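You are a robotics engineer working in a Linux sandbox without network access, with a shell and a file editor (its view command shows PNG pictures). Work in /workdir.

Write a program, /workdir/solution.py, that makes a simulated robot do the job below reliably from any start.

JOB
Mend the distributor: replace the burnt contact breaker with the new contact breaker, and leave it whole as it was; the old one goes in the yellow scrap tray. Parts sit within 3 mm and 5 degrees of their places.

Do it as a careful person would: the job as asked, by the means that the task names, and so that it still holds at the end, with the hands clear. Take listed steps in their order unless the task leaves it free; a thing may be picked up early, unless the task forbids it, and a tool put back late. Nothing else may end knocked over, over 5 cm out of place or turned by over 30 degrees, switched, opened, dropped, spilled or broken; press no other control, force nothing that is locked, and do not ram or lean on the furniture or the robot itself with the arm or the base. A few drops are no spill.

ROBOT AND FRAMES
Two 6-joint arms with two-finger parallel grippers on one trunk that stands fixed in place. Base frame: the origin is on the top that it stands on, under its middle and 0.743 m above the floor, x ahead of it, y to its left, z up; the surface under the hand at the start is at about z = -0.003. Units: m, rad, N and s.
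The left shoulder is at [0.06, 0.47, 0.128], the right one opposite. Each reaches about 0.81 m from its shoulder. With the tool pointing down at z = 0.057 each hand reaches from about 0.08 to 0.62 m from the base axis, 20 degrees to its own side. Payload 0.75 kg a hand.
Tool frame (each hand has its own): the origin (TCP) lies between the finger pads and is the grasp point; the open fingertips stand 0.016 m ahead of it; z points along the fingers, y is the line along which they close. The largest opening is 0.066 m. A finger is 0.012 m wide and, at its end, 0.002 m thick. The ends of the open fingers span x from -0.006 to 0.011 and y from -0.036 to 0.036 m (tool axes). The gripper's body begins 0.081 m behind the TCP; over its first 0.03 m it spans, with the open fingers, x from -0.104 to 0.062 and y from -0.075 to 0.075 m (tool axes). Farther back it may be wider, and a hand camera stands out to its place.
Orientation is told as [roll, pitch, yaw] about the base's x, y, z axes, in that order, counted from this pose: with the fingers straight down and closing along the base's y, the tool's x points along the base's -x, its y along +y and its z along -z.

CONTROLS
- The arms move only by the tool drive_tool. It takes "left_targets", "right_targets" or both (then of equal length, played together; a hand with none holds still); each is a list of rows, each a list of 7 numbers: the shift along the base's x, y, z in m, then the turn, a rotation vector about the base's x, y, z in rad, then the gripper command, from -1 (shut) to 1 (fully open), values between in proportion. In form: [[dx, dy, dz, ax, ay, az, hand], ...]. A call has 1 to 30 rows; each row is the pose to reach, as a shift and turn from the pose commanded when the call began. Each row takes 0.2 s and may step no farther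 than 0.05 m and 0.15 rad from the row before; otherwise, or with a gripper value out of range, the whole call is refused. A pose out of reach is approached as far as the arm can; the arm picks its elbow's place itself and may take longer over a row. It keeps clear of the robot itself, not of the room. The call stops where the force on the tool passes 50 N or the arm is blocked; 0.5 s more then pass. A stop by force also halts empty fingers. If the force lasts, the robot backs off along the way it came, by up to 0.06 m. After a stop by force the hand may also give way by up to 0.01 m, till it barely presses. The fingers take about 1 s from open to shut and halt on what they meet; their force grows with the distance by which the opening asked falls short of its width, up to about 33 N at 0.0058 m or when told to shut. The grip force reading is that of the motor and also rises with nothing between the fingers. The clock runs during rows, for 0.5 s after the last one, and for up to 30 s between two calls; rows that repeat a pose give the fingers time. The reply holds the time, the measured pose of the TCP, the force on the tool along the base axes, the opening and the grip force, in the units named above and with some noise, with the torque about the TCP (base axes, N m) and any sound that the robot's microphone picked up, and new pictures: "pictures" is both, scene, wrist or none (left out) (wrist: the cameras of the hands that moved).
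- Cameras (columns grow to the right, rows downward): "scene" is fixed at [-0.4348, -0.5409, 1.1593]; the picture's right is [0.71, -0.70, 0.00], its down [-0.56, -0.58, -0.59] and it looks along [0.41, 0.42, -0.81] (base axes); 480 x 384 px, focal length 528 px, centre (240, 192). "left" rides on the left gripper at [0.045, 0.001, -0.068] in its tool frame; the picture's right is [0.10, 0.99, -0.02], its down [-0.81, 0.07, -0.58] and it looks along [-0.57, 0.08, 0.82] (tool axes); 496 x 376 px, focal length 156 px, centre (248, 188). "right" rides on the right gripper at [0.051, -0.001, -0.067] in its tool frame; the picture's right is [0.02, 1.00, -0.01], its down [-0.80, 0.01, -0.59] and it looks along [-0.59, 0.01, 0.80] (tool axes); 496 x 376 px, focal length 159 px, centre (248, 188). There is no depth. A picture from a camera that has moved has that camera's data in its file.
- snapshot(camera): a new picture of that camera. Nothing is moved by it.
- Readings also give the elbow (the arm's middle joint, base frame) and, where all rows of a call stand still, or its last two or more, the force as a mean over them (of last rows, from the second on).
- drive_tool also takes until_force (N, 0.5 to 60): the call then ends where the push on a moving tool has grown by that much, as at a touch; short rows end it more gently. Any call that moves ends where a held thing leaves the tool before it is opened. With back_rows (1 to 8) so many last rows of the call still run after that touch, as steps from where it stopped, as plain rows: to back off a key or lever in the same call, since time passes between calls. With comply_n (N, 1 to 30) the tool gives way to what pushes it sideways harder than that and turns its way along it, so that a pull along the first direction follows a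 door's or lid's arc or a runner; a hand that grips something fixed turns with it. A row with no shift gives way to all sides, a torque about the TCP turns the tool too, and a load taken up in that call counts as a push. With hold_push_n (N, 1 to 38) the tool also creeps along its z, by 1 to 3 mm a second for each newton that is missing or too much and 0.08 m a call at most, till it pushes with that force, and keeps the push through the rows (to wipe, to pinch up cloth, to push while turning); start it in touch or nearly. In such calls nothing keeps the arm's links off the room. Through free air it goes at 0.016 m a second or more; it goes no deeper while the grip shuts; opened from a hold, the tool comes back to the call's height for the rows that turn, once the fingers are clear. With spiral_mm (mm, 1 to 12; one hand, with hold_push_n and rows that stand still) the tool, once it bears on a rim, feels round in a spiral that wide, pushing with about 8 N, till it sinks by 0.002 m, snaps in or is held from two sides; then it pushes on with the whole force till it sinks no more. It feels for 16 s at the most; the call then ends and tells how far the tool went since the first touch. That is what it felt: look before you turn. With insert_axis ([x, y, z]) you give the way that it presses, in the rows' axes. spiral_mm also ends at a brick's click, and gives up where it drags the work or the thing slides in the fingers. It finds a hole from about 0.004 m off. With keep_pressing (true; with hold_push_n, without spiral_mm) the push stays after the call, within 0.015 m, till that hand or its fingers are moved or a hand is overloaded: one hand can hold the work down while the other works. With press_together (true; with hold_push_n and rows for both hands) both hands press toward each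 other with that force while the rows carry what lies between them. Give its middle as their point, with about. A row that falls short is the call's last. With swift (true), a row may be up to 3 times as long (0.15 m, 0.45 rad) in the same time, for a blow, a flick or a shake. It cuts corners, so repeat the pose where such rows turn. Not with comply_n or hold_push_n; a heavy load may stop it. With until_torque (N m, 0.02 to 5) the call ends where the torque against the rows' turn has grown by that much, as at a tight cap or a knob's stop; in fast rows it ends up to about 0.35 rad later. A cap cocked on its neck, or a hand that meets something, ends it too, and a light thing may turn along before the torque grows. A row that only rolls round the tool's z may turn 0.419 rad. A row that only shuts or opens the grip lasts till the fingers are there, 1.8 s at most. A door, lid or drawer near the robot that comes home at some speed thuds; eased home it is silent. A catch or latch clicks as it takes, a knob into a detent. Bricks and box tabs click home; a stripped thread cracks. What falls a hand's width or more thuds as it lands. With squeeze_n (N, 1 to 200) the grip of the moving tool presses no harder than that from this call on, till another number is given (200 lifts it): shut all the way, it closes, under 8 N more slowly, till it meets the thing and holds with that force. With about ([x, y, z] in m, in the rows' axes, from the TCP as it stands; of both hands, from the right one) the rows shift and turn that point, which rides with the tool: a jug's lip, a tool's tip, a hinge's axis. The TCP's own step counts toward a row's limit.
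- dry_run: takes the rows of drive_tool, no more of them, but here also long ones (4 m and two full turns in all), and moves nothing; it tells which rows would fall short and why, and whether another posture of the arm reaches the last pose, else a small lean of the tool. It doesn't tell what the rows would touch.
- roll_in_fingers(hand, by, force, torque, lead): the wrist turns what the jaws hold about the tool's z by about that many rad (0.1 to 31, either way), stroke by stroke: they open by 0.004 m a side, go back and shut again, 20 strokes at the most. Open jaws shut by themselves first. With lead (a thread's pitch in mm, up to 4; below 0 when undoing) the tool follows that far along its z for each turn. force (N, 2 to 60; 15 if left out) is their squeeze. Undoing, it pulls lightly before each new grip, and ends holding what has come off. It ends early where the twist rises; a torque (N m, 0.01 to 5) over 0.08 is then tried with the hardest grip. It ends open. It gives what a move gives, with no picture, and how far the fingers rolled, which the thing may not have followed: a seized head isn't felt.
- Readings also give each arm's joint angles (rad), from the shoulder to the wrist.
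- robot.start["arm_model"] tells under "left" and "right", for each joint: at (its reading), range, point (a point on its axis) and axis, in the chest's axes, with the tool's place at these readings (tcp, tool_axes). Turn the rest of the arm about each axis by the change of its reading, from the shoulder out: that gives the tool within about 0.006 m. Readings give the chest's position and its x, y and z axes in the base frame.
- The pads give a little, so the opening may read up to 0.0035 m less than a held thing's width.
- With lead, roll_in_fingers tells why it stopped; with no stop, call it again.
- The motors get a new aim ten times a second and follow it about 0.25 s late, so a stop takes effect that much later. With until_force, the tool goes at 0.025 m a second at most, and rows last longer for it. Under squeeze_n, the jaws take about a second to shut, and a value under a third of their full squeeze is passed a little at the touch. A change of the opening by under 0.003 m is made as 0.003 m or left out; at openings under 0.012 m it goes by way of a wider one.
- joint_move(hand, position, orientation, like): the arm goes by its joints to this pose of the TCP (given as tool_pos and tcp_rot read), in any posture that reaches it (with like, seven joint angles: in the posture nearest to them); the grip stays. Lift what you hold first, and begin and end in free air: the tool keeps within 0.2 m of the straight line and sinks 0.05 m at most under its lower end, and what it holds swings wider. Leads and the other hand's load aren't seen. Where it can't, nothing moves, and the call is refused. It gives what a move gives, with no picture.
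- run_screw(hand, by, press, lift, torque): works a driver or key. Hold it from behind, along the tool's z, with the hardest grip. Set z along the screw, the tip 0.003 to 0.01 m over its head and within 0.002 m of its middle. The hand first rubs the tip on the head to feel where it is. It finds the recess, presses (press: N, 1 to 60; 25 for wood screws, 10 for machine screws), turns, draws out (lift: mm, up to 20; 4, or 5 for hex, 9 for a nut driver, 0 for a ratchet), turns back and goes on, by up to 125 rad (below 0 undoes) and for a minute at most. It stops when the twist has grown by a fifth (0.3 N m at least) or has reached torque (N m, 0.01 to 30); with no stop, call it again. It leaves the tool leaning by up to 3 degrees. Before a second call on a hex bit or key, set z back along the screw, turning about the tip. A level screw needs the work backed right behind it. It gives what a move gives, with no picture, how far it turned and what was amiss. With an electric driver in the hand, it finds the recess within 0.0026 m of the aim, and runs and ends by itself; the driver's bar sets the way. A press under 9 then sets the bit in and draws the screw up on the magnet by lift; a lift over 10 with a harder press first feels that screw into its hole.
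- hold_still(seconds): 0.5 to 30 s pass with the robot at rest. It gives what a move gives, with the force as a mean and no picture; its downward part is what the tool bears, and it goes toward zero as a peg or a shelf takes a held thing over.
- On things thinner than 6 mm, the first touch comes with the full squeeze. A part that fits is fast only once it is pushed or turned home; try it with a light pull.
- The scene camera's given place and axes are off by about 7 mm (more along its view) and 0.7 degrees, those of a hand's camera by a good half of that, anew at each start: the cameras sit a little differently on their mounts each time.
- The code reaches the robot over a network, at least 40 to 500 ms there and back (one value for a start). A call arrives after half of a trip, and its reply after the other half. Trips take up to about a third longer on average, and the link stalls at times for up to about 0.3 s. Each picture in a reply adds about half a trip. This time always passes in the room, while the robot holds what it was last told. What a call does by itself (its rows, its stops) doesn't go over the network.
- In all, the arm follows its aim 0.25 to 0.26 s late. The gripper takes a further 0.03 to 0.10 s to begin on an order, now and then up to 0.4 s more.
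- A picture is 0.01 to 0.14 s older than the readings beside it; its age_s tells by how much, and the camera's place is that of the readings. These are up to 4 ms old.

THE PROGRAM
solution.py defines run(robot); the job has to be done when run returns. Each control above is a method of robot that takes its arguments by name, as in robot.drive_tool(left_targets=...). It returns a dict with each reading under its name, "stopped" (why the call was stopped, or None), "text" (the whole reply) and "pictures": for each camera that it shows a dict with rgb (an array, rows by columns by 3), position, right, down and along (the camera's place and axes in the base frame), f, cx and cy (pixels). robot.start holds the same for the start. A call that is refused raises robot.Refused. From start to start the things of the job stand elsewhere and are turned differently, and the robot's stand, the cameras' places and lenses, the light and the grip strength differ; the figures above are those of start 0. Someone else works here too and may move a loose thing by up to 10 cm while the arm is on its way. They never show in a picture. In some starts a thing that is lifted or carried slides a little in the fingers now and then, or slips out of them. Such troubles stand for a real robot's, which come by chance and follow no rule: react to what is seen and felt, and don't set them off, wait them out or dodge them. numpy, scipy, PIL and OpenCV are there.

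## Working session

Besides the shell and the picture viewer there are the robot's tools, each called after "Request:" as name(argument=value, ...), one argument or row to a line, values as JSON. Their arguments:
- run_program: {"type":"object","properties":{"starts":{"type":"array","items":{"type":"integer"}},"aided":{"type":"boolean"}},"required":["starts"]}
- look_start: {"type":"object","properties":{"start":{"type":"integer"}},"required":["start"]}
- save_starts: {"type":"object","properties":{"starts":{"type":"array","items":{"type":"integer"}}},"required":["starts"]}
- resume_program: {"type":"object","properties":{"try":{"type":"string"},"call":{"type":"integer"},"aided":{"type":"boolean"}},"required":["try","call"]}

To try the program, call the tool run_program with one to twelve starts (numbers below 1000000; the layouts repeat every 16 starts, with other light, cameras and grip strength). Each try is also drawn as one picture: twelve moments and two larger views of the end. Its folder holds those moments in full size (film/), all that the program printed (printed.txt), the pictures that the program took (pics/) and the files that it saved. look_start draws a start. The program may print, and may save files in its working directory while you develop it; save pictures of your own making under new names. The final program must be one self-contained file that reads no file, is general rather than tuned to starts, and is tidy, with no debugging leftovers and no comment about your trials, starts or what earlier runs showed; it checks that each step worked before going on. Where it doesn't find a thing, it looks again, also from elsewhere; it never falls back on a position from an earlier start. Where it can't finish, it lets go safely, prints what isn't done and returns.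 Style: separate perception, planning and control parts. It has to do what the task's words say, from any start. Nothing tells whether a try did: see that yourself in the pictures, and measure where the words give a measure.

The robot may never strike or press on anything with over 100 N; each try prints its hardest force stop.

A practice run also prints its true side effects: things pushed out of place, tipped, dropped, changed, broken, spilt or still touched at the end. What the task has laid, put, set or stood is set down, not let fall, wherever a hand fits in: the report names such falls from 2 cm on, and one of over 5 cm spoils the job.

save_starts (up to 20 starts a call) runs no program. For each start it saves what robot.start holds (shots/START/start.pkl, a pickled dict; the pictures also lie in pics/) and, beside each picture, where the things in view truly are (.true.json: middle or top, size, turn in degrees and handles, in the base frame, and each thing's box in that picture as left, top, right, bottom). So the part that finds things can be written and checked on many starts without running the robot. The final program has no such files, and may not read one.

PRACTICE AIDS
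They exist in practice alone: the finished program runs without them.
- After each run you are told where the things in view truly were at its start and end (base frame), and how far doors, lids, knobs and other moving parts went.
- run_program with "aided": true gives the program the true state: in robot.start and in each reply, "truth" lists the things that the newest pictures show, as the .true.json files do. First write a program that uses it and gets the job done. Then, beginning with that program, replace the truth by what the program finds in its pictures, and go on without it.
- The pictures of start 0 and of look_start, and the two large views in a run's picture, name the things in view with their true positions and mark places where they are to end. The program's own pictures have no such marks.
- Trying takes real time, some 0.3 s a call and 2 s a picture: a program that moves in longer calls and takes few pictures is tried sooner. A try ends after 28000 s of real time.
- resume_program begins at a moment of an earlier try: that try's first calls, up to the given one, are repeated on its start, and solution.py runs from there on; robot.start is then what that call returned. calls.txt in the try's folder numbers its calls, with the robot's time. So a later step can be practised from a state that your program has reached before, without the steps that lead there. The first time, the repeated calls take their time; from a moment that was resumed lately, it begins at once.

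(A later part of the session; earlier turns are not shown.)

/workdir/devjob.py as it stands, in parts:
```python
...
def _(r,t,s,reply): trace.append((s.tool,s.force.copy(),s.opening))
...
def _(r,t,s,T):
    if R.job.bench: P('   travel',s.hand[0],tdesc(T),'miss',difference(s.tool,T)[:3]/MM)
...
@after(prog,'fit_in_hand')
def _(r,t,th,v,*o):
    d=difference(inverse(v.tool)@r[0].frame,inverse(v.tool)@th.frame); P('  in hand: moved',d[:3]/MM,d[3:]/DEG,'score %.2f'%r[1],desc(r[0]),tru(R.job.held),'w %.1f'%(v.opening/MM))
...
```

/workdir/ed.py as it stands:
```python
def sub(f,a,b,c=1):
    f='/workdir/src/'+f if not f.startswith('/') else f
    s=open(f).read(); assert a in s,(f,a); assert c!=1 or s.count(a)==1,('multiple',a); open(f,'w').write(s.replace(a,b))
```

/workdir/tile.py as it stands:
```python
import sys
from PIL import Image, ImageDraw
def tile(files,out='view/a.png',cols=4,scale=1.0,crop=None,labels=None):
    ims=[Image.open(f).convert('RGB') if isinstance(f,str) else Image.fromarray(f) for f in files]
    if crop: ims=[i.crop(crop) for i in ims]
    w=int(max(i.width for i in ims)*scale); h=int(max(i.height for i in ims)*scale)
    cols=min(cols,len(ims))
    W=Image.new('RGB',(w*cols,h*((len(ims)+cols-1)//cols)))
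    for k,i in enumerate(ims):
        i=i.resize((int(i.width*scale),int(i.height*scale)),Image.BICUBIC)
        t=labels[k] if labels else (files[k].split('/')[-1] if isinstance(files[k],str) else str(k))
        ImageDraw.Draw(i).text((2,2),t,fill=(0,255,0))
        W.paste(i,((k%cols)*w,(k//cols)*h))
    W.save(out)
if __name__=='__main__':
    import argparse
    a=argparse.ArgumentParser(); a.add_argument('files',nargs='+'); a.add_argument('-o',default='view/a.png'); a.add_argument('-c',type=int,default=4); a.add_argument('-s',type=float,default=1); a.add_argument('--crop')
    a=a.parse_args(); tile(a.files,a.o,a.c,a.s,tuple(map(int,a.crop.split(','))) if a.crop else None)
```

```bash
cd /workdir && cat src/70_job.py; cat dev.py rp.py ed.py build.py
```

```text
# ======================================================================================
# The job
# ======================================================================================

class Job:
    """Carries out the repair with one arm at a time, while the other rests."""

    ATTEMPTS = 8

    def __init__(self, robot):
        self.arms = [Arm(robot, "left"), Arm(robot, "right")]
        self.arm = self.bench = self.planner = None
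        self.held = self.grip = None

    def steps(self):
        """What has to be done, in its order."""
        return [("survey the bench", self.survey),
                ("take off the cap", lambda: self.take_off(self.bench.cap)),
                ("take off the rotor arm", lambda: self.take_off(self.bench.rotor)),
                ("take off the dust shield", lambda: self.take_off(self.bench.shield)),
                ("put the burnt breaker in the tray", self.scrap),
                ("fit the new breaker", lambda: self.fit(self.bench.breaker)),
                ("put the dust shield back", lambda: self.fit(self.bench.shield)),
                ("put the rotor arm back", lambda: self.fit(self.bench.rotor)),
                ("put the cap back", lambda: self.fit(self.bench.cap))]

    # ---- steps ----

    def survey(self):
        calibrator = Calibrator(arm.kin for arm in self.arms)
        for arm in self.arms:
            arm.travel(resting_pose(arm.side))
        for arm in reversed(self.arms):
            for tool in survey_poses(arm.side):
                if arm.kin.margin(tool) > 0.03:
                    arm.travel(tool)
                    calibrator.add(arm.look())
            arm.travel(resting_pose(arm.side))
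        calibrator.solve()
        self.bench = Bench(calibrator.views, calibrator.cloud)
        self.planner = Planner(self.bench, [arm.kin for arm in self.arms])

    def take_off(self, part):
        self.persist(part, lambda: self.transfer(part, [self.planner.way_to_bench]))

    def scrap(self):
        burnt = self.bench.burnt
        self.persist(burnt, lambda: self.transfer(burnt, self.ways_to_goal()) and self.lies_in_tray(burnt))

    def fit(self, part):
        self.persist(part, lambda: self.transfer(part, self.ways_to_goal()) and self.secure(part))

    def ways_to_goal(self):
        return [self.planner.way_to_goal, self.planner.way_to_bench]

    def persist(self, part, attempt):
        for _ in range(self.ATTEMPTS):
            try:
                self.find_lost_parts()
                if attempt():
                    return
            except Setback as setback:
                print(f"{part.name}: {setback}; trying again")
                self.recover()
        raise StepFailed(f"the {part.name} did not get to its place")

    def transfer(self, part, onwards):
        """Take a part and put it down by the first of `onwards` that can be done; true if that was the first."""
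        if self.held is None:
            self.take(part, onwards)
        return self.put(onwards) == onwards[0]

    def secure(self, part):
        """Check that a part sits in its seat, and press it home if it does not."""
        if self.sits_right(part) and (self.arm.clicked or not part.clicks):
            return True
        self.press_from_above(part)
        return self.sits_right(part)

    # ---- moving about ----

    def use(self, kin):
        arm = next(arm for arm in self.arms if arm.kin is kin)
        if self.arm not in (None, arm):
            self.go(resting_pose(self.arm.side))
        self.arm = arm

    @property
    def load(self):
        return self.held and self.bench.shape(self.held, inverse(self.grip.tool))

    def try_to_go(self, target):
        space = self.planner.space(self.arm.kin, self.arm.opening, self.load)
        start = space.way_out(self.arm.goal)
        route = None if start is None else space.route(start, target)
        if route:
            self.arm.creep(start)
            for tool in route:
                self.arm.travel(tool)
                self.check_hold()
        return bool(route)

    def go(self, target):
        if not self.try_to_go(target):
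            raise StepFailed(f"there is no free way for the {self.arm.hand} arm")

    def open(self, opening):
        if self.held is None and abs(self.arm.aimed_opening - opening) > MM:
            self.arm.grip(opening)

    # ---- looking ----

    def look_round(self, part, count=3, least_rise=0.032):
        """Views of where a part is believed to be, with the hand that much above it."""
        space = self.planner.space(self.arm.kin, FULL_OPENING, self.load)
        tools = space.viewpoints(part.thing, self.bench.things(part), count, least_rise)
        views = []
        for tool in tools[::1 if self.arm.meant[5] < 0 else -1]:
            if self.try_to_go(tool):
                self.open(FULL_OPENING)
                views.append(self.arm.look(self.load))
        if not views:
            raise StepFailed(f"there is no way to look at the {part.name}")
        return views

    def find_lost_parts(self):
        for part in reversed(self.bench.parts):
            if part.thing is None and part is not self.held:
                self.search(part)

    def search(self, part):
        """Look over the bench, with one arm and then the other, until the part is found."""
        views = []
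        for arm in 2 * ([self.arm] if self.held else sorted(self.arms, key=lambda arm: arm is not self.arm)):
            self.use(arm.kin)
            space = self.planner.space(arm.kin, FULL_OPENING, self.load)
            for tool in survey_poses(arm.side):
                if tool[2, 3] > 0.18 and space.gap(tool) >= TRAVEL_GAP and self.try_to_go(tool):
                    self.open(FULL_OPENING)
                    views.append(arm.look(self.load))
            if self.bench.spot(part, views):
                return
        raise StepFailed(f"the {part.name} is nowhere to be seen")

    def inspect(self, part):
        """Measure a part from close by; gives the views."""
        views = self.look_round(part)
        if not self.bench.measure(part, views):
            raise Setback("it is not where it should be")
        return views

    def check_tray(self, views):
        if any(self.bench.has_moved(self.bench.tray, view) for view in views):
            self.bench.tray.thing = None
            raise Setback("the tray has been moved")

    def lies_in_tray(self, part):
        self.check_tray(self.inspect(part)[-1:])
        return self.bench.is_in_tray(part)

    def sits_right(self, part):
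        views = self.inspect(part)
        part.thing, _ = fit_edges(part.thing, views, leeway(2, 3, 4, 3 if part.period else 0), self.bench.things(part))
        miss = difference(part.thing.frame, part.seat)
        return np.hypot(*miss[:2]) < 2.2 * MM and abs(miss[2]) < 1.5 * MM and np.linalg.norm(miss[3:]) < 4 * DEG

    # ---- taking ----

    def choose_grip(self, part, onwards):
        for onward in onwards:
            if choice := self.planner.pick(part, part.thing.frame, part.seated, onward):
                return choice
        raise StepFailed(f"no hand gets at the {part.name}")

    def take(self, part, onwards):
        self.use(self.choose_grip(part, onwards)[0])
        self.inspect(part)
        kin, grip, way = self.choose_grip(part, onwards)
        self.use(kin)
        self.open(self.planner.opening(grip))
        self.reach_round(part, grip, way)
        self.close_on(part, grip)
        if not self.arm.creep(shifted(self.arm.goal, UP * max(part.seated * part.lift * self.bench.scale * MM, 18 * MM)), resistance=25):
            raise Setback("it does not come up")
        part.seated = False
        self.check_hold()

    def reach_round(self, part, grip, way):
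        self.go(way.hover)
        if self.bench.has_moved(part, self.arm.look()):
            raise Setback("it has been moved")
        if not self.arm.creep(way.entry):
            raise Setback("the hand met something on its way")
        play = (self.arm.opening - grip.hold.width * self.bench.scale * MM) / 2
        self.arm.line_up(way, PAD_POINT, np.clip(play / 3, 0.7 * MM, 1.2 * MM))
        if self.bench.has_moved(part, self.arm.look()):
            raise Setback("it has been moved")
        if not self.arm.creep(way.end) and np.linalg.norm(difference(way.end, self.arm.tool)[:3]) > 4 * MM:
            self.arm.move(way.entry, 5 * MM)
            raise Setback("the fingers did not get round it")

    def close_on(self, part, grip):
        self.arm.grip(0, squeeze_n=part.squeeze)
        if not self.fits_fingers(grip):
            self.release(grip)
            raise Setback("the fingers did not close on it")
        self.arm.relax()
        in_hand = inverse(self.arm.tool) @ part.thing.frame
        off_centre = apply(in_hand, np.multiply(grip.hold.point, self.bench.scale * MM)) * [0, 1, 0]
        self.held, self.grip, part.thing = part, grip._replace(tool=inverse(shifted(in_hand, -off_centre))), None

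    def fits_fingers(self, grip):
        return -4.5 * MM < self.arm.opening - grip.hold.width * self.bench.scale * MM < 4 * MM

    def check_hold(self):
        if self.held and not self.fits_fingers(self.grip):
            raise Setback("it has slipped out of the fingers")

    # ---- putting down ----

    def check_grip(self):
        """See how the held part lies in the fingers; gives how far it has moved there."""
        view = self.arm.look()
        believed = self.bench.shape(self.held, view.tool @ inverse(self.grip.tool))
        seen, _ = fit_in_hand(believed, view, self.bench.things(), is_round=not self.held.period)
        tool = inverse(seen.frame) @ view.tool
        self.grip = Grip(tool, self.grip.hold, np.pi - tilt(tool))
        return seen.offset_from(believed)

    def choose_way(self, onwards):
        for onward, needed in itertools.product(onwards, (*NEAR_GAPS, MM)):
            if way := onward(self.arm.kin, self.held, self.grip, needed):
                return onward, way
        raise StepFailed(f"there is no place to put the {self.held.name}")

    def put(self, onwards):
        part = self.held
        self.check_grip()
        onward, way = self.choose_way(onwards)
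        if part.scrap and onward == self.planner.way_to_goal:
            self.check_tray(self.look_round(self.bench.tray, 1, 0.06))
        for _ in range(3):
            self.go(way.hover)
            slid = self.check_grip()
            onward, way = self.choose_way(onwards)
            if slid < 1.5 * MM and distance(way.hover, self.arm.goal) < 5 * MM:
                break
        else:
            self.go(way.hover)
        if not self.arm.creep(way.entry):
            raise Setback("it met something on its way")
        at_seat = onward == self.planner.way_to_goal and not part.scrap
        if at_seat:
            self.insert(part, way)
        else:
            self.set_down(way)
        part.thing, part.seated = self.bench.shape(part, way.end @ inverse(self.grip.tool)), at_seat
        self.release(self.grip)
        return onward

    def set_down(self, way):
        if self.arm.creep(shifted(way.end, -14 * MM * UP)) or self.arm.tool[2, 3] > way.end[2, 3] + 7 * MM:
            self.bench.barred_spots.append(way.end[:3, 3])
            self.arm.move(way.entry, 5 * MM)
            raise Setback("it did not come to rest where it should")
        self.arm.relax()

    def insert(self, part, way):
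        arm = self.arm
        arm.clicked = False
        arm.line_up(way, inverse(self.grip.tool)[:3, 3], 0.6 * MM)
        if self.check_grip() > 1.5 * MM:
            arm.move(way.entry, 5 * MM)
            raise Setback("it has slid in the fingers")
        arm.creep(shifted(way.end, -3 * MM * UP), steer=False)
        if arm.tool[2, 3] - way.end[2, 3] > 2.8 * MM:
            arm.move(way.entry, 5 * MM)
            raise Setback("it caught before its seat")
        arm.press(32 if part.clicks else 10)

    def press_from_above(self, part):
        arms = sorted(self.arms, key=lambda arm: arm is not self.arm)
        arm, way = next(((arm, way) for arm in arms if (way := self.planner.pressing_way(arm.kin, part))), (None, None))
        if arm is None:
            raise StepFailed(f"no hand gets at the top of the {part.name}")
        self.use(arm.kin)
        self.open(0)
        self.go(way.hover)
        arm.creep(way.entry)
        arm.line_up(way, PAD_POINT, 1.5 * MM)
        arm.clicked = False
        arm.creep(shifted(way.end, -8 * MM * UP), steer=False)
        arm.press(32)
        arm.creep(way.entry)

    def release(self, grip):
        """Open the fingers and draw them back."""
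        self.held = self.grip = None
        self.arm.grip(self.planner.opening(grip))
        self.arm.creep(self.arm.goal @ pose([0, 0, -0.024]))

    # ---- when things go wrong ----

    def recover(self):
        if self.held and not self.fits_fingers(self.grip):
            self.held = self.grip = None

    def let_go(self):
        """Set down what is held, and take the hands out of the way."""
        if self.held:
            self.persist(self.held, lambda: self.held is None or self.put([self.planner.way_to_bench]))
        if self.arm:
            self.go(resting_pose(self.arm.side))


def run(robot):
    job = Job(robot)
    steps = job.steps()
    try:
        while steps:
            steps[0][1]()
            steps.pop(0)
        print("The distributor is mended.")
    except (StepFailed, robot.Refused) as failure:
        print(f"Stopped: {failure}. Not done: {', '.join(name for name, _ in steps)}.")
    try:
        job.let_go()
    except (StepFailed, robot.Refused) as failure:
        print(f"The hands are not clear: {failure}.")
"""dev only: records replies, keeps printing out of the tool reply"""
import sys, pickle, traceback, time, numpy as np
class Rec:
    def __init__(s,robot):
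        s.r=robot; s.start=robot.start; s.Refused=robot.Refused; s.n=0; s.f=open('log.pk','wb'); s.truth={}; s.t=0; s._rec('start',{},robot.start)
    def _rec(s,name,k,d):
        pickle.dump((s.n,name,k,d),s.f); s.f.flush(); s.t=d.get('time_s',s.t)
        for t in d.get('truth',[]) or []: s.truth[t['name']]=t
        ex=[l for l in d.get('text','').split('\n') if not l.startswith(('left_','right_','chest','time_s')) and 'joints allow' not in l and l.strip()]
        if ex and name not in('snapshot',): print(f'   #{s.n} t={s.t} {name}:',' | '.join(ex)[:260])
    def __getattr__(s,name):
        def call(**k):
            d=getattr(s.r,name)(**k); s.n+=1; s._rec(name,k,d); return d
        return call
def wrap_run(fn):
    def run(robot):
        so=sys.stdout; sys.stdout=open('out.txt','w',buffering=1); t=time.time()
        np.set_printoptions(precision=2,suppress=True,floatmode='fixed',linewidth=220)
        try: res=fn(Rec(robot))
        except Exception: res=traceback.format_exc()[-600:]; print(traceback.format_exc())
        sys.stdout=so; print(res,'real %.0f s'%(time.time()-t))
    return run
def load(run):
    L=[];f=open(f'/workdir/runs/{run}/log.pk','rb')
    while True:
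        try: L.append(pickle.load(f))
        except EOFError: return L
"""dev: replay helpers"""
from vis import *
import dev,glob,prog
def job(run,step):
    f=glob.glob('/workdir/runs/%s/ck_*_s%d.pkl'%(run,step))[0]; return pickle.load(open(f,'rb'))
def views(run,j):
    out={}
    for n,name,k,d in dev.load(run):
        if name=='snapshot' and k['camera']!='scene':
            a=j.arms[k['camera']=='right']; v=View(a.kin,d['pictures'][a.hand],d.get(a.hand+'_gripper_width',w[a.hand])); v.truth={t['name']:t for t in d.get('truth',[]) or []}; v.n=n; out[n]=v
        elif 'left_gripper_width' in d: w={h:d[h+'_gripper_width'] for h in('left','right')}
    return out
def sub(f,a,b,c=1):
    f='/workdir/src/'+f if not f.startswith('/') else f
    s=open(f).read(); assert a in s,(f,a); assert c!=1 or s.count(a)==1,('multiple',a); open(f,'w').write(s.replace(a,b))
import glob
open('/workdir/prog.py','w').write(''.join(open(f).read() for f in sorted(glob.glob('/workdir/src/*.py'))).rstrip('\n')+'\n')
```

```bash
cd /workdir && python build.py && cat vis.py && ls runs | tail -5 && df -h /workdir | tail -1
```

```text
from prog import *
import pickle
View.size=np.array([496,376]); View.load=None
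from tile import tile
np.set_printoptions(precision=2,suppress=True,floatmode='fixed',linewidth=200)
def circle(r,z,c=(0,0),n=60,a0=0,a1=2*np.pi):
    a=np.linspace(a0,a1,n); return np.c_[c[0]+r*np.cos(a),c[1]+r*np.sin(a),np.full(n,z)]
def zoom(v,p,rad,size=400,pts=(),gamma=1.0,upright=False):
    """virtual camera looking at p; field +-rad metres"""
    p=np.array(p,float); z=unit(p-v.eye); x=unit(np.cross(z,UP)) if upright else unit(np.cross(v.camera[:3,1],z)); y=np.cross(z,x); D=np.linalg.norm(p-v.eye)
    g=(np.arange(size)-(size-1)/2)/(size/2)*rad
    W=p+g[None,:,None]*x+g[:,None,None]*y; uv=v.project(W).astype(np.float32)
    im=cv2.remap(v.rgb,uv[...,0],uv[...,1],cv2.INTER_CUBIC)
    if gamma!=1: im=(255*(im/255)**gamma).astype(np.uint8)
    cols=[(0,255,0),(0,255,255),(255,0,255),(255,255,0)]
    for k,P in enumerate(pts):
        if len(P)==0: continue
        d=np.atleast_2d(P)-v.eye; s=D/(d@z)
        for a,b in zip((d@x)*s,(d@y)*s):
            cv2.circle(im,(int(16*(a/rad*size/2+(size-1)/2)),int(16*(b/rad*size/2+(size-1)/2))),8,cols[k%4],-1,cv2.LINE_AA,4)
    return im
def fit_dims(build,dims,free,items,reaches=(2,1.5,1,1,1,1),sig=1.5):
    """items: list of dict(frame,scale,views,others,spread); fits shared dims and poses"""
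    import prog
    dims=dict(dims); d0=dict(dims); nf=len(free)
    for reach in reaches:
        n=nf+7*len(items); H=np.zeros((n,n)); g=np.zeros(n); F=E=0
        H[:nf,:nf]=np.eye(nf)/sig**2; g[:nf]=[(d0[k]-dims[k])/sig**2 for k in free]
        S=build(**dims); SD=[build(**{**dims,k:dims[k]+1e-6}) for k in free]
        for i,it in enumerate(items):
            th=Thing(S,it['frame'],it['scale']); idx=np.r_[np.arange(nf),nf+7*i+np.arange(7)]
            H[idx[nf:],idx[nf:]]+=np.maximum(it['spread'],1e-7)**-2.
            for v in it['views']:
                eye=th.to_local(v.eye); sm=np.vstack([s.edges(eye) for s in S]); P=th.to_world(sm[:,:3]); D=sm[:,3:]@th.frame[:3,:3].T
                ok=v.contains(P)
                for o in (th,*it.get('others',()),*(v.hand if it.get('fing',1) else [])): ok&=o.entries(v.eye,P).min(0)>1
                if not ok.any(): continue
                px,nr,ln=edge_normals(v,P[ok],D[ok]); off,tr=nearest_edges(v,px,nr,reach); bs=edge_sensitivity(v,P[ok],nr); lv=P[ok]-th.position
                cols=[]
                for s2 in SD:
                    m=np.vstack([s.edges(eye) for s in s2])
                    cols.append(np.sum((th.to_world(m[:,:3])-P)[ok]*bs,1)/1e-6 if len(m)==len(sm) else np.zeros(ok.sum()))
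                J=np.c_[np.array(cols).T.reshape(ok.sum(),nf),bs,np.cross(lv,bs),np.sum(lv*bs,1)]; W=J.T*tr*ln/reach**2
                H[np.ix_(idx,idx)]+=W@J; g[idx]+=W@off; F+=tr@ln; E+=ln.sum()
        st=np.linalg.solve(H,g)
        for j,k in enumerate(free): dims[k]+=st[j]
        for i,it in enumerate(items):
            s=st[nf+7*i:nf+7*i+7]; it['frame']=displaced(it['frame'],s); it['scale']*=np.exp(s[6])
    print('found %.2f'%(F/E),{k:round(float(dims[k]),2) for k in dims})
    return dims
def over(v,things,p,rad,size=400,gamma=.8,upright=True,fing=True):
    return zoom(v,p,rad,size,[t.visible_edges(v,[o for o in things if o is not t]+(v.hand if fing else []))[0] for t in things],gamma,upright)
def desc(t): return '%s yaw %.1f tilt %.1f s %.3f'%(t.position/MM,heading(t.frame)/DEG,tilt(t.frame)/DEG,t.scale)
def surveys():
    import glob
    for f in sorted(glob.glob('/workdir/runs/01[345]_start*/s0.pkl'),key=lambda f:int(f.split('start')[1].split('/')[0])):
        arms,k=pickle.load(open(f,'rb')); yield int(f.split('start')[1].split('/')[0]),arms,k
def ld(f):
    arms,k=pickle.load(open('runs/'+f+'.pkl','rb'))
    for b in k.values():
        if isinstance(b,list):
            for v in b:
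                if isinstance(v,View): v.locate()
    return k
015_start33
015_start34
015_start35
016_start0
016_start1
/dev/vda        252G  3.8G   78G   5% /
```

Request:
run_program(
  starts=[0,1],
  aided=true,
)

```text
start 0: the program ran to its end; ended at 211 s after 115 calls; force stops 0; side effects: ds cap is still touched; picture: runs/017_start0/film.png
truly, at the start (base frame, m): contact breaker middle [0.006, -0.133, 0.005], turned -175.0 degrees; distributor cap middle [0.114, 0.064, 0.123], turned -89.0 degrees; yellow scrap tray top [0.147, -0.219, 0.001], turned -98.0 degrees; distributor leaflet middle [0.314, 0.116, 0.128], turned -85.0 degrees; scrap tray middle [0.147, -0.219, 0.01], turned -98.0 degrees; mainshaft leaflet middle [0.549, 0.095, 0.128], turned 95.0 degrees
truly, at the end (base frame, m): contact breaker middle [0.006, -0.133, 0.005], turned -175.0 degrees; dust shield middle [0.114, 0.064, 0.099], turned -89.0 degrees; distributor cap middle [0.113, 0.064, 0.175], turned -89.0 degrees; yellow scrap tray top [0.147, -0.219, 0.001], turned -98.0 degrees; distributor leaflet middle [0.314, 0.116, 0.128], turned -85.0 degrees; scrap tray middle [0.147, -0.219, 0.01], turned -98.0 degrees

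  File "/workdir/prog.py", line 1792, in put
    self.check_grip()
    ~~~~~~~~~~~~~~~^^
  File "/workdir/prog.py", line 1779, in check_grip
    seen, _ = fit_in_hand(believed, view, self.bench.things(), is_round=not self.held.period)
              ~~~~~~~~~~~^^^^^^^^^^^^^^^^^^^^^^^^^^^^^^^^^^^^^^^^^^^^^^^^^^^^^^^^^^^^^^^^^^^^
  File "/workdir/devjob.py", line 18, in new
    t=time.process_time(); r=old(*a,**k); fn(r,time.process_time()-t,*a,**k); return r
                                          ~~^^^^^^^^^^^^^^^^^^^^^^^^^^^^^^^^
TypeError: _() got an unexpected keyword argument 'is_round'
 real 132 s

start 1: the program ran to its end; ended at 209 s after 119 calls; force stops 0; side effects: ds cap is still touched; picture: runs/017_start1/film.png
truly, at the start (base frame, m): contact breaker middle [0.014, -0.219, 0.002], turned 69.0 degrees; distributor cap middle [0.148, 0.026, 0.132], turned -91.0 degrees; yellow scrap tray top [0.179, -0.251, -0.002], turned -103.0 degrees; scrap tray middle [0.179, -0.251, 0.007], turned -103.0 degrees; distributor leaflet middle [0.359, 0.054, 0.121], turned -87.0 degrees
truly, at the end (base frame, m): contact breaker middle [0.014, -0.219, 0.002], turned 69.0 degrees; dust shield middle [0.148, 0.026, 0.105], turned -91.0 degrees; distributor cap middle [0.149, 0.027, 0.19], turned -91.0 degrees; yellow scrap tray top [0.179, -0.251, -0.002], turned -103.0 degrees; distributor leaflet middle [0.359, 0.054, 0.121], turned -87.0 degrees; scrap tray middle [0.179, -0.251, 0.007], turned -103.0 degrees

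  File "/workdir/prog.py", line 1792, in put
    self.check_grip()
    ~~~~~~~~~~~~~~~^^
  File "/workdir/prog.py", line 1779, in check_grip
    seen, _ = fit_in_hand(believed, view, self.bench.things(), is_round=not self.held.period)
              ~~~~~~~~~~~^^^^^^^^^^^^^^^^^^^^^^^^^^^^^^^^^^^^^^^^^^^^^^^^^^^^^^^^^^^^^^^^^^^^
  File "/workdir/devjob.py", line 18, in new
    t=time.process_time(); r=old(*a,**k); fn(r,time.process_time()-t,*a,**k); return r
                                          ~~^^^^^^^^^^^^^^^^^^^^^^^^^^^^^^^^
TypeError: _() got an unexpected keyword argument 'is_round'
 real 132 s
```

```bash
cd /workdir && python - <<'E'
from ed import sub
f='/workdir/devjob.py'
sub(f,"t=time.process_time(); r=old(*a,**k); fn(r,time.process_time()-t,*a,**k); return r","""t=time.process_time(); r=old(*a,**k)
            try: fn(r,time.process_time()-t,*a,**k)
            except Exception as e: print('hook error',name,repr(e))
            return r""")
sub(f,"def _(r,t,th,v,*o):","def _(r,t,th,v,*o,**k):")
E
```

```text
(no output)
```

Request:
run_program(
  starts=[0,1],
  aided=true,
)

```text
start 0: the program ran to its end; ended at 1181 s after 764 calls; force stops 0; side effects: none; picture: runs/018_start0/film.png
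truly, at the start (base frame, m): contact breaker middle [0.006, -0.133, 0.005], turned -175.0 degrees; distributor cap middle [0.114, 0.064, 0.123], turned -89.0 degrees; yellow scrap tray top [0.147, -0.219, 0.001], turned -98.0 degrees; distributor leaflet middle [0.314, 0.116, 0.128], turned -85.0 degrees; scrap tray middle [0.147, -0.219, 0.01], turned -98.0 degrees; mainshaft leaflet middle [0.549, 0.095, 0.128], turned 95.0 degrees
truly, at the end (base frame, m): distributor cap middle [0.114, 0.064, 0.123], turned -89.0 degrees; burnt contact breaker middle [0.148, -0.218, 0.009], turned -19.0 degrees; yellow scrap tray top [0.147, -0.219, 0.001], turned -98.0 degrees; scrap tray middle [0.147, -0.219, 0.01], turned -98.0 degrees; distributor leaflet middle [0.314, 0.116, 0.128], turned -85.0 degrees
#416 new breaker: it caught before its seat; trying again | #763 The distributor is mended. calls 764 t 1181 real 640 s

start 1: the program ran to its end; ended at 1139 s after 750 calls; force stops 0; side effects: none; picture: runs/018_start1/film.png
truly, at the start (base frame, m): contact breaker middle [0.014, -0.219, 0.002], turned 69.0 degrees; distributor cap middle [0.148, 0.026, 0.132], turned -91.0 degrees; yellow scrap tray top [0.179, -0.251, -0.002], turned -103.0 degrees; scrap tray middle [0.179, -0.251, 0.007], turned -103.0 degrees; distributor leaflet middle [0.359, 0.054, 0.121], turned -87.0 degrees
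truly, at the end (base frame, m): distributor cap middle [0.148, 0.026, 0.132], turned -90.0 degrees; burnt contact breaker middle [0.181, -0.249, 0.007], turned -29.0 degrees; yellow scrap tray top [0.179, -0.251, -0.002], turned -103.0 degrees; scrap tray middle [0.179, -0.251, 0.007], turned -103.0 degrees; distributor leaflet middle [0.359, 0.054, 0.121], turned -87.0 degrees
#748 The distributor is mended. calls 750 t 1139 real 610 s
```

```bash
cd /workdir; cp prog.py prog_v1.py; awk '/===== 4/{f=1} f' runs/018_start0/out.txt | grep -v "travel\|settle" | cut -c1-330
```

```text
#272 ===== 4 put the burnt breaker in the tray t=429
#272   choose_grip burnt breaker R w 25.4 [ 96.81  64.59 106.30] yaw 1 lean 0 cpu 0.4
#275    creep l -> True dir [-0.17  0.07  0.98] miss [-0.09  0.37 -0.25] [ 0.03 -0.03 -0.00] 2.9/4 1.0/4 0.2/5
#285   measure burnt breaker True [93.28 63.87 87.27] yaw -89.3 tilt 0.4 TRUE [100.00  64.00  88.00] yaw -89.0 tilt 0
#285   choose_grip burnt breaker R w 25.4 [ 96.81  64.59 106.30] yaw 1 lean 0 cpu 0.4
#286    grip 33.6 -> 34.1 {}
#293    creep r -> True dir [-0.05  0.03  1.00] miss [-0.25  0.02 -0.52] [ 0.37 -0.10  0.09] 19.3/-2 19.1/-1 19.2/3 17.7/4 12.1/3 9.6/4 0.5/3
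#297   has_moved burnt breaker False TRUE [100.00  64.00  88.00] yaw -89.0 tilt 0
#300    creep r -> True dir [0.89 0.09 0.45] miss [-1.17  0.26 -1.35] [-0.41  0.18  0.27] 5.5/1 2.1/1 1.6/-2
#304    creep r -> True dir [ 0.10 -0.02 -0.99] miss [-0.39 -0.02 -0.16] [-0.23  0.12  0.09] 8.7/3 3.9/3 1.9/1 -0.1/2
#305   has_moved burnt breaker False TRUE [100.00  64.00  88.00] yaw -89.0 tilt 0
#312    creep r -> True dir [ 0.02  0.00 -1.00] miss [-0.00 -0.22 -0.46] [0.28 0.13 0.28] 11.8/1 10.2/1 5.8/2 3.6/2 3.2/1 1.8/1 -0.5/2
#313    grip 0.0 -> 24.9 {'squeeze_n': 200}
#314    relax r clicked False -0.0/-0 side [0.10 0.10]
#320    creep r -> True dir [-0.01 -0.01  1.00] miss [-0.28  0.19 -0.50] [-0.00 -0.00  0.04] 13.6/3 11.0/4 8.4/3 4.6/3 3.7/3 0.5/4
#321   in hand: moved [-0.74  0.49  2.06] [ 0.23  0.29 -0.74] score 1.51 [ 94.03  63.26 102.45] yaw -88.5 tilt 0.7 TRUE [100.00  64.00 105.00] yaw -89.0 tilt 0 w 24.9
#321   choose_way way_to_goal [ 143.74 -216.09   20.42] yaw 72 lean 0 cpu 0.0
#326    creep r -> True dir [-0.94 -0.01  0.33] miss [1.13 0.63 3.62] [ 0.43 -0.16  0.01] 12.4/1 9.6/2 6.9/1 3.5/1 -0.1/-0
#329   has_moved scrap tray False TRUE [ 147.00 -219.00   -3.00] yaw -98.0 tilt 0
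#331   in hand: moved [-0.01  0.02  0.16] [ 0.04 -0.08  0.05] score 1.66 [ 143.03 -219.37   21.36] yaw -18.1 tilt 0.5 TRUE [ 148.00 -219.00   23.00] yaw -19.0 tilt 1 w 24.9
#331   choose_way way_to_goal [ 143.78 -216.08   20.57] yaw 72 lean 0 cpu 0.0
#336    creep r -> False dir [-0.01  0.03 -1.00] miss [ 0.00  0.01 13.66] [ 0.13  0.08 -0.11] 27.8/3 21.7/3 19.1/3 15.7/3 13.6/15
#337    relax r clicked False 0.2/-1 side [-0.12 -0.59]
#338    grip 33.6 -> 33.9 {}
#346    creep r -> True dir [0.01 0.00 1.00] miss [ 0.10 -0.22  0.56] [ 0.01  0.03 -0.15] 22.0/5 17.5/5 13.9/5 10.8/5 7.6/6 4.3/5 1.3/5 -0.6/5
#349    creep r -> True dir [-0.01  0.03  1.00] miss [-0.06  0.13 -0.24] [ 0.01  0.01 -0.05] 2.6/4 1.2/4 0.2/5
#351    grip 66.0 -> 66.0 {}
#358   measure burnt breaker True [ 142.72 -219.60    0.61] yaw -18.3 tilt 0.0 TRUE [ 148.00 -218.00    1.00] yaw -19.0 tilt 0
#358   has_moved scrap tray False TRUE [ 147.00 -219.00   -3.00] yaw -98.0 tilt 0
#358 ===== 5 fit the new breaker t=567
#358   choose_grip new breaker R w 25.4 [   0.14 -137.28   14.52] yaw -93 lean 0 cpu 0.1
#365   measure new breaker True [  -0.16 -134.91   -4.36] yaw -175.6 tilt 0.0 TRUE [   6.00 -133.00   -3.00] yaw -175.0 tilt 0
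#365   choose_grip new breaker R w 25.4 [   0.92 -139.76   13.97] yaw -86 lean 10 cpu 0.1
#366    grip 33.6 -> 33.9 {}
#370   has_moved new breaker False TRUE [   6.00 -133.00   -3.00] yaw -175.0 tilt 0
#375    creep r -> True dir [-0.09  0.16 -0.98] miss [0.83 0.87 0.35] [ 0.21  0.01 -0.40] 10.9/1 7.3/2 2.8/3 2.0/2 0.3/3
#381    creep r -> True dir [-0.07  0.28 -0.96] miss [ 0.27 -1.03 -0.72] [-0.13 -0.12  0.09] 10.7/1 6.3/1 4.3/3 1.5/3 -0.4/2
#382   has_moved new breaker False TRUE [   6.00 -133.00   -3.00] yaw -175.0 tilt 0
#388    creep r -> True dir [-0.03  0.24 -0.97] miss [ 1.35  0.15 -0.02] [ 0.09 -0.06 -0.14] 12.1/3 9.5/2 6.7/2 4.1/3 1.0/3 -0.0/3
#389    grip 0.0 -> 24.9 {'squeeze_n': 200}
#390    relax r clicked False 0.0/1 side [0.32 0.02]
#396    creep r -> True dir [-0.02 -0.00  1.00] miss [-0.43 -0.60 -0.64] [0.16 0.14 0.27] 17.5/4 13.2/5 9.6/4 6.5/5 3.0/5 0.6/4
#397   in hand: moved [-0.06  0.60  0.12] [ 0.06 -0.13 -0.71] score 1.76 [   0.98 -135.18   12.38] yaw -174.4 tilt 0.2 TRUE [   6.00 -134.00   14.00] yaw -175.0 tilt 0 w 24.9
#397   choose_way way_to_goal [ 98.39  63.94 105.56] yaw -0 lean 11 cpu 0.1
#403   in hand: moved [-0.29  0.08  0.13] [-0.00 -0.08  0.05] score 1.56 [ 82.68  64.84 123.75] yaw -89.3 tilt 0.5 TRUE [ 89.00  66.00 126.00] yaw -90.0 tilt 1 w 24.9
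#403   choose_way way_to_goal [ 98.15  63.86 105.73] yaw -0 lean 11 cpu 0.1
#408    creep r -> True dir [ 0.65 -0.05 -0.76] miss [-1.57  0.12 -0.89] [-0.22 -0.02 -0.03] 14.5/2 9.1/1 6.8/0 3.6/0 0.3/2
#411    creep r -> True dir [ 0.14 -0.01 -0.99] miss [0.48 0.24 0.02] [-0.17 -0.12  0.06] 6.8/2 3.7/1 -0.0/2
#412   in hand: moved [-0.05 -0.00  0.14] [-0.01 -0.05  0.05] score 1.47 [93.98 64.37 98.28] yaw -89.3 tilt 0.3 TRUE [100.00  65.00 101.00] yaw -90.0 tilt 0 w 24.9
#415    creep r -> False dir [-0.03 -0.02 -1.00] miss [ 0.25 -0.70 11.26] [ 0.06  0.10 -0.13] 11.4/4 11.4/9 11.3/11
#416 !!!! new breaker: it caught before its seat; trying again
#417   in hand: moved [-0.15  0.00  0.17] [ 0.02 -0.06 -0.33] score 1.58 [ 94.23  64.27 110.29] yaw -89.4 tilt 0.5 TRUE [100.00  65.00 113.00] yaw -90.0 tilt 1 w 24.9
#417   choose_way way_to_goal [ 98.05  63.85 106.06] yaw -0 lean 11 cpu 0.1
#423    creep r -> True dir [-0.94 -0.01  0.34] miss [-1.06  0.11 -2.68] [-0.19  0.05  0.13] 13.3/0 10.5/0 7.6/1 4.9/0 2.3/1 -0.1/1
#425   in hand: moved [-0.07  0.03  0.07] [-0.00 -0.07 -0.07] score 1.65 [ 85.69  63.15 121.95] yaw -89.4 tilt 0.3 TRUE [ 91.00  64.00 125.00] yaw -90.0 tilt 1 w 24.9
#425   choose_way way_to_goal [ 98.01  63.81 106.14] yaw -1 lean 11 cpu 0.1
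#432    creep r -> True dir [ 0.57  0.06 -0.82] miss [ 0.45 -0.43  1.06] [ 0.23 -0.09  0.17] 13.6/-0 8.8/0 6.4/1 4.3/1 2.5/0 2.3/2 0.6/2
#437    creep r -> True dir [-0.03  0.03 -1.00] miss [ 0.60  0.18 -0.42] [-0.05 -0.03 -0.07] 10.5/3 8.4/2 5.4/2 2.0/2 -0.4/2
#441    creep r -> True dir [-0.07 -0.05 -1.00] miss [-0.27 -1.33 -0.97] [-0.66  0.10  0.11] 12.5/-1 8.8/3 -1.1/2
#444    creep r -> True dir [ 0.05  0.04 -1.00] miss [-0.67 -1.52 -0.56] [-0.78  0.10  0.13] 7.4/2 -0.5/2
#447    creep r -> True dir [ 0.02 -0.07 -1.00] miss [ 0.01 -0.74 -2.78] [-0.50 -0.02  0.20] 4.1/2 -2.8/2
#448   in hand: moved [ 0.02 -0.01  0.02] [-0.02 -0.07  0.52] score 1.50 [93.29 63.29 96.64] yaw -89.6 tilt 0.6 TRUE [99.00 64.00 99.00] yaw -90.0 tilt 1 w 24.9
#457    creep r -> False dir [-0.00  0.06 -1.00] miss [ 0.63 -0.83  1.24] [ 0.40 -0.07  0.20] 11.6/3 9.2/4 7.2/1 4.2/1 1.2/3 1.2/6 1.2/6 1.3/6 1.3/7
#461    relax r clicked False 0.2/7 side [ 0.08 -0.11]
#461    press r clicked False -0.0/1 -0.1/5 -0.1/10 0.1/7 side [ 0.17 -0.11]
#462    grip 33.6 -> 33.9 {}
#471    creep r -> True dir [ 0.18 -0.06  0.98] miss [-0.21 -0.07  0.21] [ 0.16  0.05 -0.13] 23.5/2 20.0/4 18.0/3 13.6/3 9.6/3 5.3/3 4.0/4 1.3/4 -0.2/3
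#477    creep r -> True dir [-0.27  0.00  0.96] miss [-0.04  0.31 -0.32] [ 0.28 -0.04 -0.02] 16.7/2 15.9/3 10.0/2 5.2/3 3.0/2 0.3/2
#480    grip 66.0 -> 66.0 {}
#485   measure new breaker True [93.16 62.75 86.52] yaw -90.5 tilt 0.4 TRUE [100.00  64.00  88.00] yaw -90.0 tilt 0
#485   sits_right new breaker True [ 0.05 -0.88 -0.85] [ 1.07 -0.67 -1.75] TRUE [100.00  64.00  88.00] yaw -90.0 tilt 0
#485 ===== 6 put the dust shield back t=754
#485   choose_grip dust shield L w 55 [ 22.20 261.63  18.87] yaw -98 lean 0 cpu 0.1
#492    grip 66.0 -> 63.6 {}
#497   measure dust shield True [ 23.22 263.78  -3.58] yaw -98.2 tilt 0.0 TRUE [ 30.00 263.00  -3.00] yaw -99.0 tilt 0
#497   choose_grip dust shield L w 55 [ 22.74 260.41  19.51] yaw -98 lean 0 cpu 0.1
#498    grip 63.4 -> 63.6 {}
#500   has_moved dust shield False TRUE [ 30.00 263.00  -3.00] yaw -99.0 tilt 0
#505    creep l -> True dir [-0.03  0.09 -1.00] miss [ 0.40  1.06 -0.79] [ 0.38  0.00 -0.13] 10.6/2 6.1/3 2.5/3 1.1/3 -0.9/1
#506   has_moved dust shield False TRUE [ 30.00 263.00  -3.00] yaw -99.0 tilt 0
#513    creep l -> True dir [-0.03 -0.07 -1.00] miss [ 1.08  0.29 -0.22] [-0.05 -0.22  0.05] 14.2/3 11.7/2 8.2/3 5.4/2 2.0/3 0.8/4 -0.2/3
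#514    grip 0.0 -> 54.6 {'squeeze_n': 15}
#515    relax l clicked False 0.1/2 side [ 0.02 -0.03]
#521    creep l -> True dir [-0.00  0.00  1.00] miss [-0.19  0.12 -0.25] [-0.00  0.13  0.05] 15.5/4 11.3/4 7.9/4 5.2/4 2.1/4 0.2/4
#522   in hand: moved [-0.02  0.01 -0.10] [ 0.13 -0.40 -0.00] score 2.83 [ 23.95 263.43  14.55] yaw -98.3 tilt 0.6 TRUE [ 31.00 263.00  15.00] yaw -99.0 tilt 0 w 54.6
#522   choose_way way_to_goal [107.75  62.30 109.97] yaw -89 lean 1 cpu 0.1
#525   in hand: moved [-0.03  0.05 -0.12] [ 0.18  0.03 -0.00] score 2.28 [109.17  65.72 138.50] yaw -89.3 tilt 0.8 TRUE [115.00  65.00 139.00] yaw -90.0 tilt 0 w 54.6
#525   choose_way way_to_goal [107.63  62.35 109.86] yaw -89 lean 1 cpu 0.1
#529    creep l -> True dir [-0.14 -0.09 -0.99] miss [-0.35  0.58 -0.67] [ 0.12 -0.15 -0.05] 7.8/2 3.6/2 1.0/3 -0.7/2
#538    creep l -> True dir [ 0.01 -0.02 -1.00] miss [ 1.02 -0.05  0.28] [ 0.10 -0.09  0.36] 26.3/2 20.6/3 16.3/3 13.1/1 12.0/2 8.8/2 5.3/1 2.7/3 0.3/1
#542    creep l -> True dir [-0.05  0.08 -1.00] miss [0.05 0.36 0.28] [0.27 0.04 0.20] 8.3/-0 4.7/1 0.3/1
#543   in hand: moved [ 0.03 -0.04  0.07] [ 0.15 -0.08  0.00] score 2.40 [107.59  65.43  95.97] yaw -89.2 tilt 0.8 TRUE [114.00  64.00  96.00] yaw -90.0 tilt 1 w 54.6
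#549    creep l -> False dir [-0.00 -0.03 -1.00] miss [-0.22 -0.24  2.87] [-0.70  0.00  0.02] 8.3/1 6.6/2 5.4/1 2.9/3 2.9/11 2.9/14
#550    relax l clicked False 0.0/6 side [0.10 0.10]
#550    press l clicked False 0.0/6 side [0.10 0.10]
#551    grip 63.4 -> 63.6 {}
#560    creep l -> True dir [0.01 0.01 1.00] miss [-0.17 -1.01 -0.25] [-0.11 -0.07  0.02] 22.4/3 19.5/3 18.2/5 14.3/3 10.2/3 7.3/4 4.5/4 0.8/3 0.3/5
#564    creep l -> True dir [0.02 0.11 0.99] miss [-0.43  0.38  0.72] [-0.11  0.03  0.04] 6.7/4 4.1/5 1.2/4 -0.8/3
#568    grip 66.0 -> 63.6 {}
#575   measure dust shield True [107.80  64.47  87.61] yaw -89.3 tilt 0.6 TRUE [114.00  64.00  88.00] yaw -90.0 tilt 0
#575   sits_right dust shield True [ 0.10 -0.38  0.00] [-0.41  0.34  0.00] TRUE [114.00  64.00  88.00] yaw -90.0 tilt 0
#575 ===== 7 put the rotor arm back t=898
#575   choose_grip rotor arm L w 21.6 [149.30 182.18  13.84] yaw -72 lean 0 cpu 0.0
#584   measure rotor arm True [148.09 185.63  -4.71] yaw -72.4 tilt 0.0 TRUE [156.00 180.00  -3.00] yaw -72.0 tilt 0
#584   choose_grip rotor arm L w 21.6 [149.12 182.39  13.34] yaw -72 lean 0 cpu 0.0
#585    grip 29.7 -> 28.8 {}
#587   has_moved rotor arm False TRUE [156.00 180.00  -3.00] yaw -72.0 tilt 0
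#592    creep l -> True dir [ 0.12  0.04 -0.99] miss [ 1.22 -0.53 -0.51] [-0.11 -0.32  0.14] 10.2/1 6.6/2 2.2/2 0.9/3 -0.6/2
#598    creep l -> True dir [ 0.01  0.05 -1.00] miss [-0.84  1.06 -0.33] [ 0.14  0.21 -0.25] 11.2/0 8.3/3 2.1/2 1.2/3 -0.4/2
#599   has_moved rotor arm False TRUE [156.00 180.00  -3.00] yaw -72.0 tilt 0
#606    creep l -> True dir [ 0.04 -0.06 -1.00] miss [ 0.25  0.70 -0.24] [ 0.20  0.07 -0.28] 16.4/2 13.4/3 9.8/3 7.6/2 4.4/3 1.6/3 -0.2/2
#607    grip 0.0 -> 21.1 {'squeeze_n': 200}
#608    relax l clicked False -0.1/4 side [-0.00  0.00]
#615    creep l -> True dir [ 0.00 -0.00  1.00] miss [-0.15 -0.86  0.08] [-0.18 -0.01 -0.16] 17.9/3 12.9/3 9.7/4 6.8/5 4.1/5 0.9/4 -0.1/4
#616   in hand: moved [-0.17  0.08  0.06] [ 0.03 -0.08 -0.03] score 1.82 [149.11 184.88  13.40] yaw -72.6 tilt 0.3 TRUE [157.00 179.00  14.00] yaw -73.0 tilt 0 w 21.1
#616   choose_way way_to_goal [107.90  62.52 130.23] yaw -89 lean 0 cpu 0.0
#620   in hand: moved [-0.23 -0.06  0.36] [ 0.18 -1.31  0.01] score 1.64 [106.54  63.47 140.74] yaw -88.9 tilt 1.4 TRUE [112.00  57.00 141.00] yaw -89.0 tilt 0 w 21.1
#620   choose_way way_to_goal [107.92  62.34 130.53] yaw -89 lean 2 cpu 0.0
#624    creep l -> True dir [ 0.10  0.10 -0.99] miss [0.33 0.28 0.23] [ 0.01 -0.02 -0.14] 9.0/-3 7.5/3 2.2/3 0.2/3
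#625   in hand: moved [ 0.08 -0.07 -0.03] [-0.02 -0.05 -0.23] score 1.52 [108.26  65.53 127.62] yaw -88.7 tilt 0.4 TRUE [114.00  59.00 128.00] yaw -89.0 tilt 2 w 21.1
#631    creep l -> False dir [-0.02 -0.02 -1.00] miss [ 0.19 -0.46  3.84] [-0.17 -0.13  0.18] 15.5/2 13.5/3 9.7/2 6.7/2 4.2/4 3.8/13
   #637 t=985.1 drive_tool: heard: snap
#638    relax l clicked True 0.1/0 side [0.20 0.10]
#638    press l clicked True -0.1/13 -0.4/12 -0.4/18 -0.5/18 -0.7/19 -1.4/28 -1.3/0 side [-0.10  0.41]
#639    grip 29.7 -> 30.1 {}
#650    creep l -> True dir [-0.01 -0.03  1.00] miss [-0.59 -0.00  0.75] [-0.11  0.01 -0.08] 22.9/2 19.3/2 16.9/3 16.7/3 13.2/4 8.7/3 6.3/3 2.4/3 1.6/4 0.9/3 -0.8/4
#654    creep l -> True dir [ 0.05 -0.03  1.00] miss [-0.30 -0.40  3.49] [ 0.01 -0.01 -0.06] 8.6/4 3.4/4 0.8/3 -3.5/3
#656    grip 66.0 -> 66.0 {}
#661   measure rotor arm True [107.82  65.06 112.39] yaw -88.2 tilt 0.4 TRUE [114.00  59.00 113.00] yaw -89.0 tilt 0
#661   sits_right rotor arm True [-0.31 -0.54 -0.42] [-1.98  1.50 -0.20] TRUE [114.00  59.00 113.00] yaw -89.0 tilt 0
#661 ===== 8 put the cap back t=1024
#661   choose_grip cap L w 54.2 [122.14 271.79  46.04] yaw -71 lean 0 cpu 0.3
#670   measure cap True [120.91 274.95  -4.07] yaw -71.2 tilt 0.0 TRUE [127.00 274.00  -3.00] yaw -71.0 tilt 0
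#670   choose_grip cap L w 54.2 [122.01 271.73  46.19] yaw -71 lean 0 cpu 0.3
#671    grip 62.5 -> 62.9 {}
#674   has_moved cap False TRUE [127.00 274.00  -3.00] yaw -71.0 tilt 0
#681    creep l -> True dir [ 0.02  0.03 -1.00] miss [-0.37 -0.52 -0.60] [-0.15 -0.06 -0.08] 13.1/3 10.1/3 7.0/2 2.9/3 1.8/3 0.9/3 -0.6/3
#686    creep l -> True dir [ 0.03  0.05 -1.00] miss [ 0.26  0.26 -0.00] [ 0.16 -0.05  0.16] 8.7/3 5.5/2 3.0/3 1.0/3 -0.0/3
#687   has_moved cap False TRUE [127.00 274.00  -3.00] yaw -71.0 tilt 0
#696    creep l -> True dir [-0.01 -0.01 -1.00] miss [ 0.06 -0.03 -0.29] [ 0.05 -0.02 -0.20] 21.0/2 17.3/3 13.8/3 10.7/2 8.2/4 5.0/4 2.2/3 1.2/3 -0.3/3
#697    grip 0.0 -> 54.1 {'squeeze_n': 200}
#698    relax l clicked True 0.1/4 side [ 0.09 -0.09]
#704    creep l -> True dir [-0.00  0.01  1.00] miss [ 0.13 -0.51  0.28] [-0.25 -0.19  0.18] 15.7/3 12.2/5 9.2/6 5.1/5 2.8/5 -0.3/4
#705   in hand: moved [-0.26 -0.19 -0.07] [ 0.37 -0.12  0.21] score 1.80 [120.86 273.94  13.88] yaw -71.2 tilt 0.5 TRUE [127.00 273.00  14.00] yaw -71.0 tilt 0 w 54.1
#705   choose_way way_to_goal [107.96  62.21 134.00] yaw -89 lean 0 cpu 0.2
#708   in hand: moved [-0.01  0.04  0.02] [ 0.01 -0.03 -0.03] score 1.63 [109.43  66.55 153.48] yaw -89.3 tilt 0.6 TRUE [115.00  65.00 153.00] yaw -89.0 tilt 0 w 54.1
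#708   choose_way way_to_goal [107.91  62.20 134.02] yaw -89 lean 0 cpu 0.2
#715    creep l -> True dir [-0.11 -0.08 -0.99] miss [-0.27 -0.65 -0.74] [ 0.24 -0.08 -0.07] 14.3/2 9.7/2 8.0/2 2.9/2 1.8/2 0.7/3 -0.8/3
#727    creep l -> True dir [ 0.01  0.02 -1.00] miss [ 0.22 -0.24  0.02] [-0.29 -0.05 -0.01] 35.5/1 26.9/1 23.5/1 20.7/2 18.3/2 14.7/2 12.0/2 8.6/0 5.8/2 2.6/1 0.7/2 0.0/2
#728   in hand: moved [ 0.00 -0.07  0.10] [0.05 0.07 0.05] score 1.60 [107.96  65.13  94.24] yaw -89.2 tilt 0.5 TRUE [114.00  64.00  94.00] yaw -89.0 tilt 0 w 54.1
   #733 t=1125.8 drive_tool: heard: snap
#733    creep l -> False dir [-0.02  0.02 -1.00] miss [ 0.16 -0.12  2.84] [ 0.22 -0.01  0.05] 9.6/0 7.6/1 4.7/2 4.2/8 2.8/13
#734    relax l clicked True 0.0/-2 side [0.00 0.10]
#734    press l clicked True 0.0/-2 side [0.00 0.10]
#735    grip 62.5 -> 62.0 {}
#744    creep l -> True dir [ 0.01 -0.05  1.00] miss [ 0.41 -0.38 -0.54] [-0.05 -0.04  0.03] 19.0/2 18.6/3 16.5/3 15.0/3 11.5/5 7.3/4 5.1/3 2.1/3 0.5/4
#753    creep l -> True dir [-0.01  0.01  1.00] miss [ 0.19 -0.29  0.25] [ 0.01 -0.01  0.04] 20.3/3 16.7/4 12.9/4 9.5/4 6.4/3 4.4/3 1.5/3 0.7/3 -0.2/4
#756    grip 66.0 -> 66.0 {}
#763   measure cap True [107.77  65.44  84.26] yaw -89.4 tilt 0.5 TRUE [114.00  64.00  84.00] yaw -89.0 tilt 0
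#763   sits_right cap True [ 0.15 -0.31 -0.02] [-0.32  0.02 -0.16] TRUE [114.00  64.00  84.00] yaw -89.0 tilt 0
#763 !!!! The distributor is mended.
```

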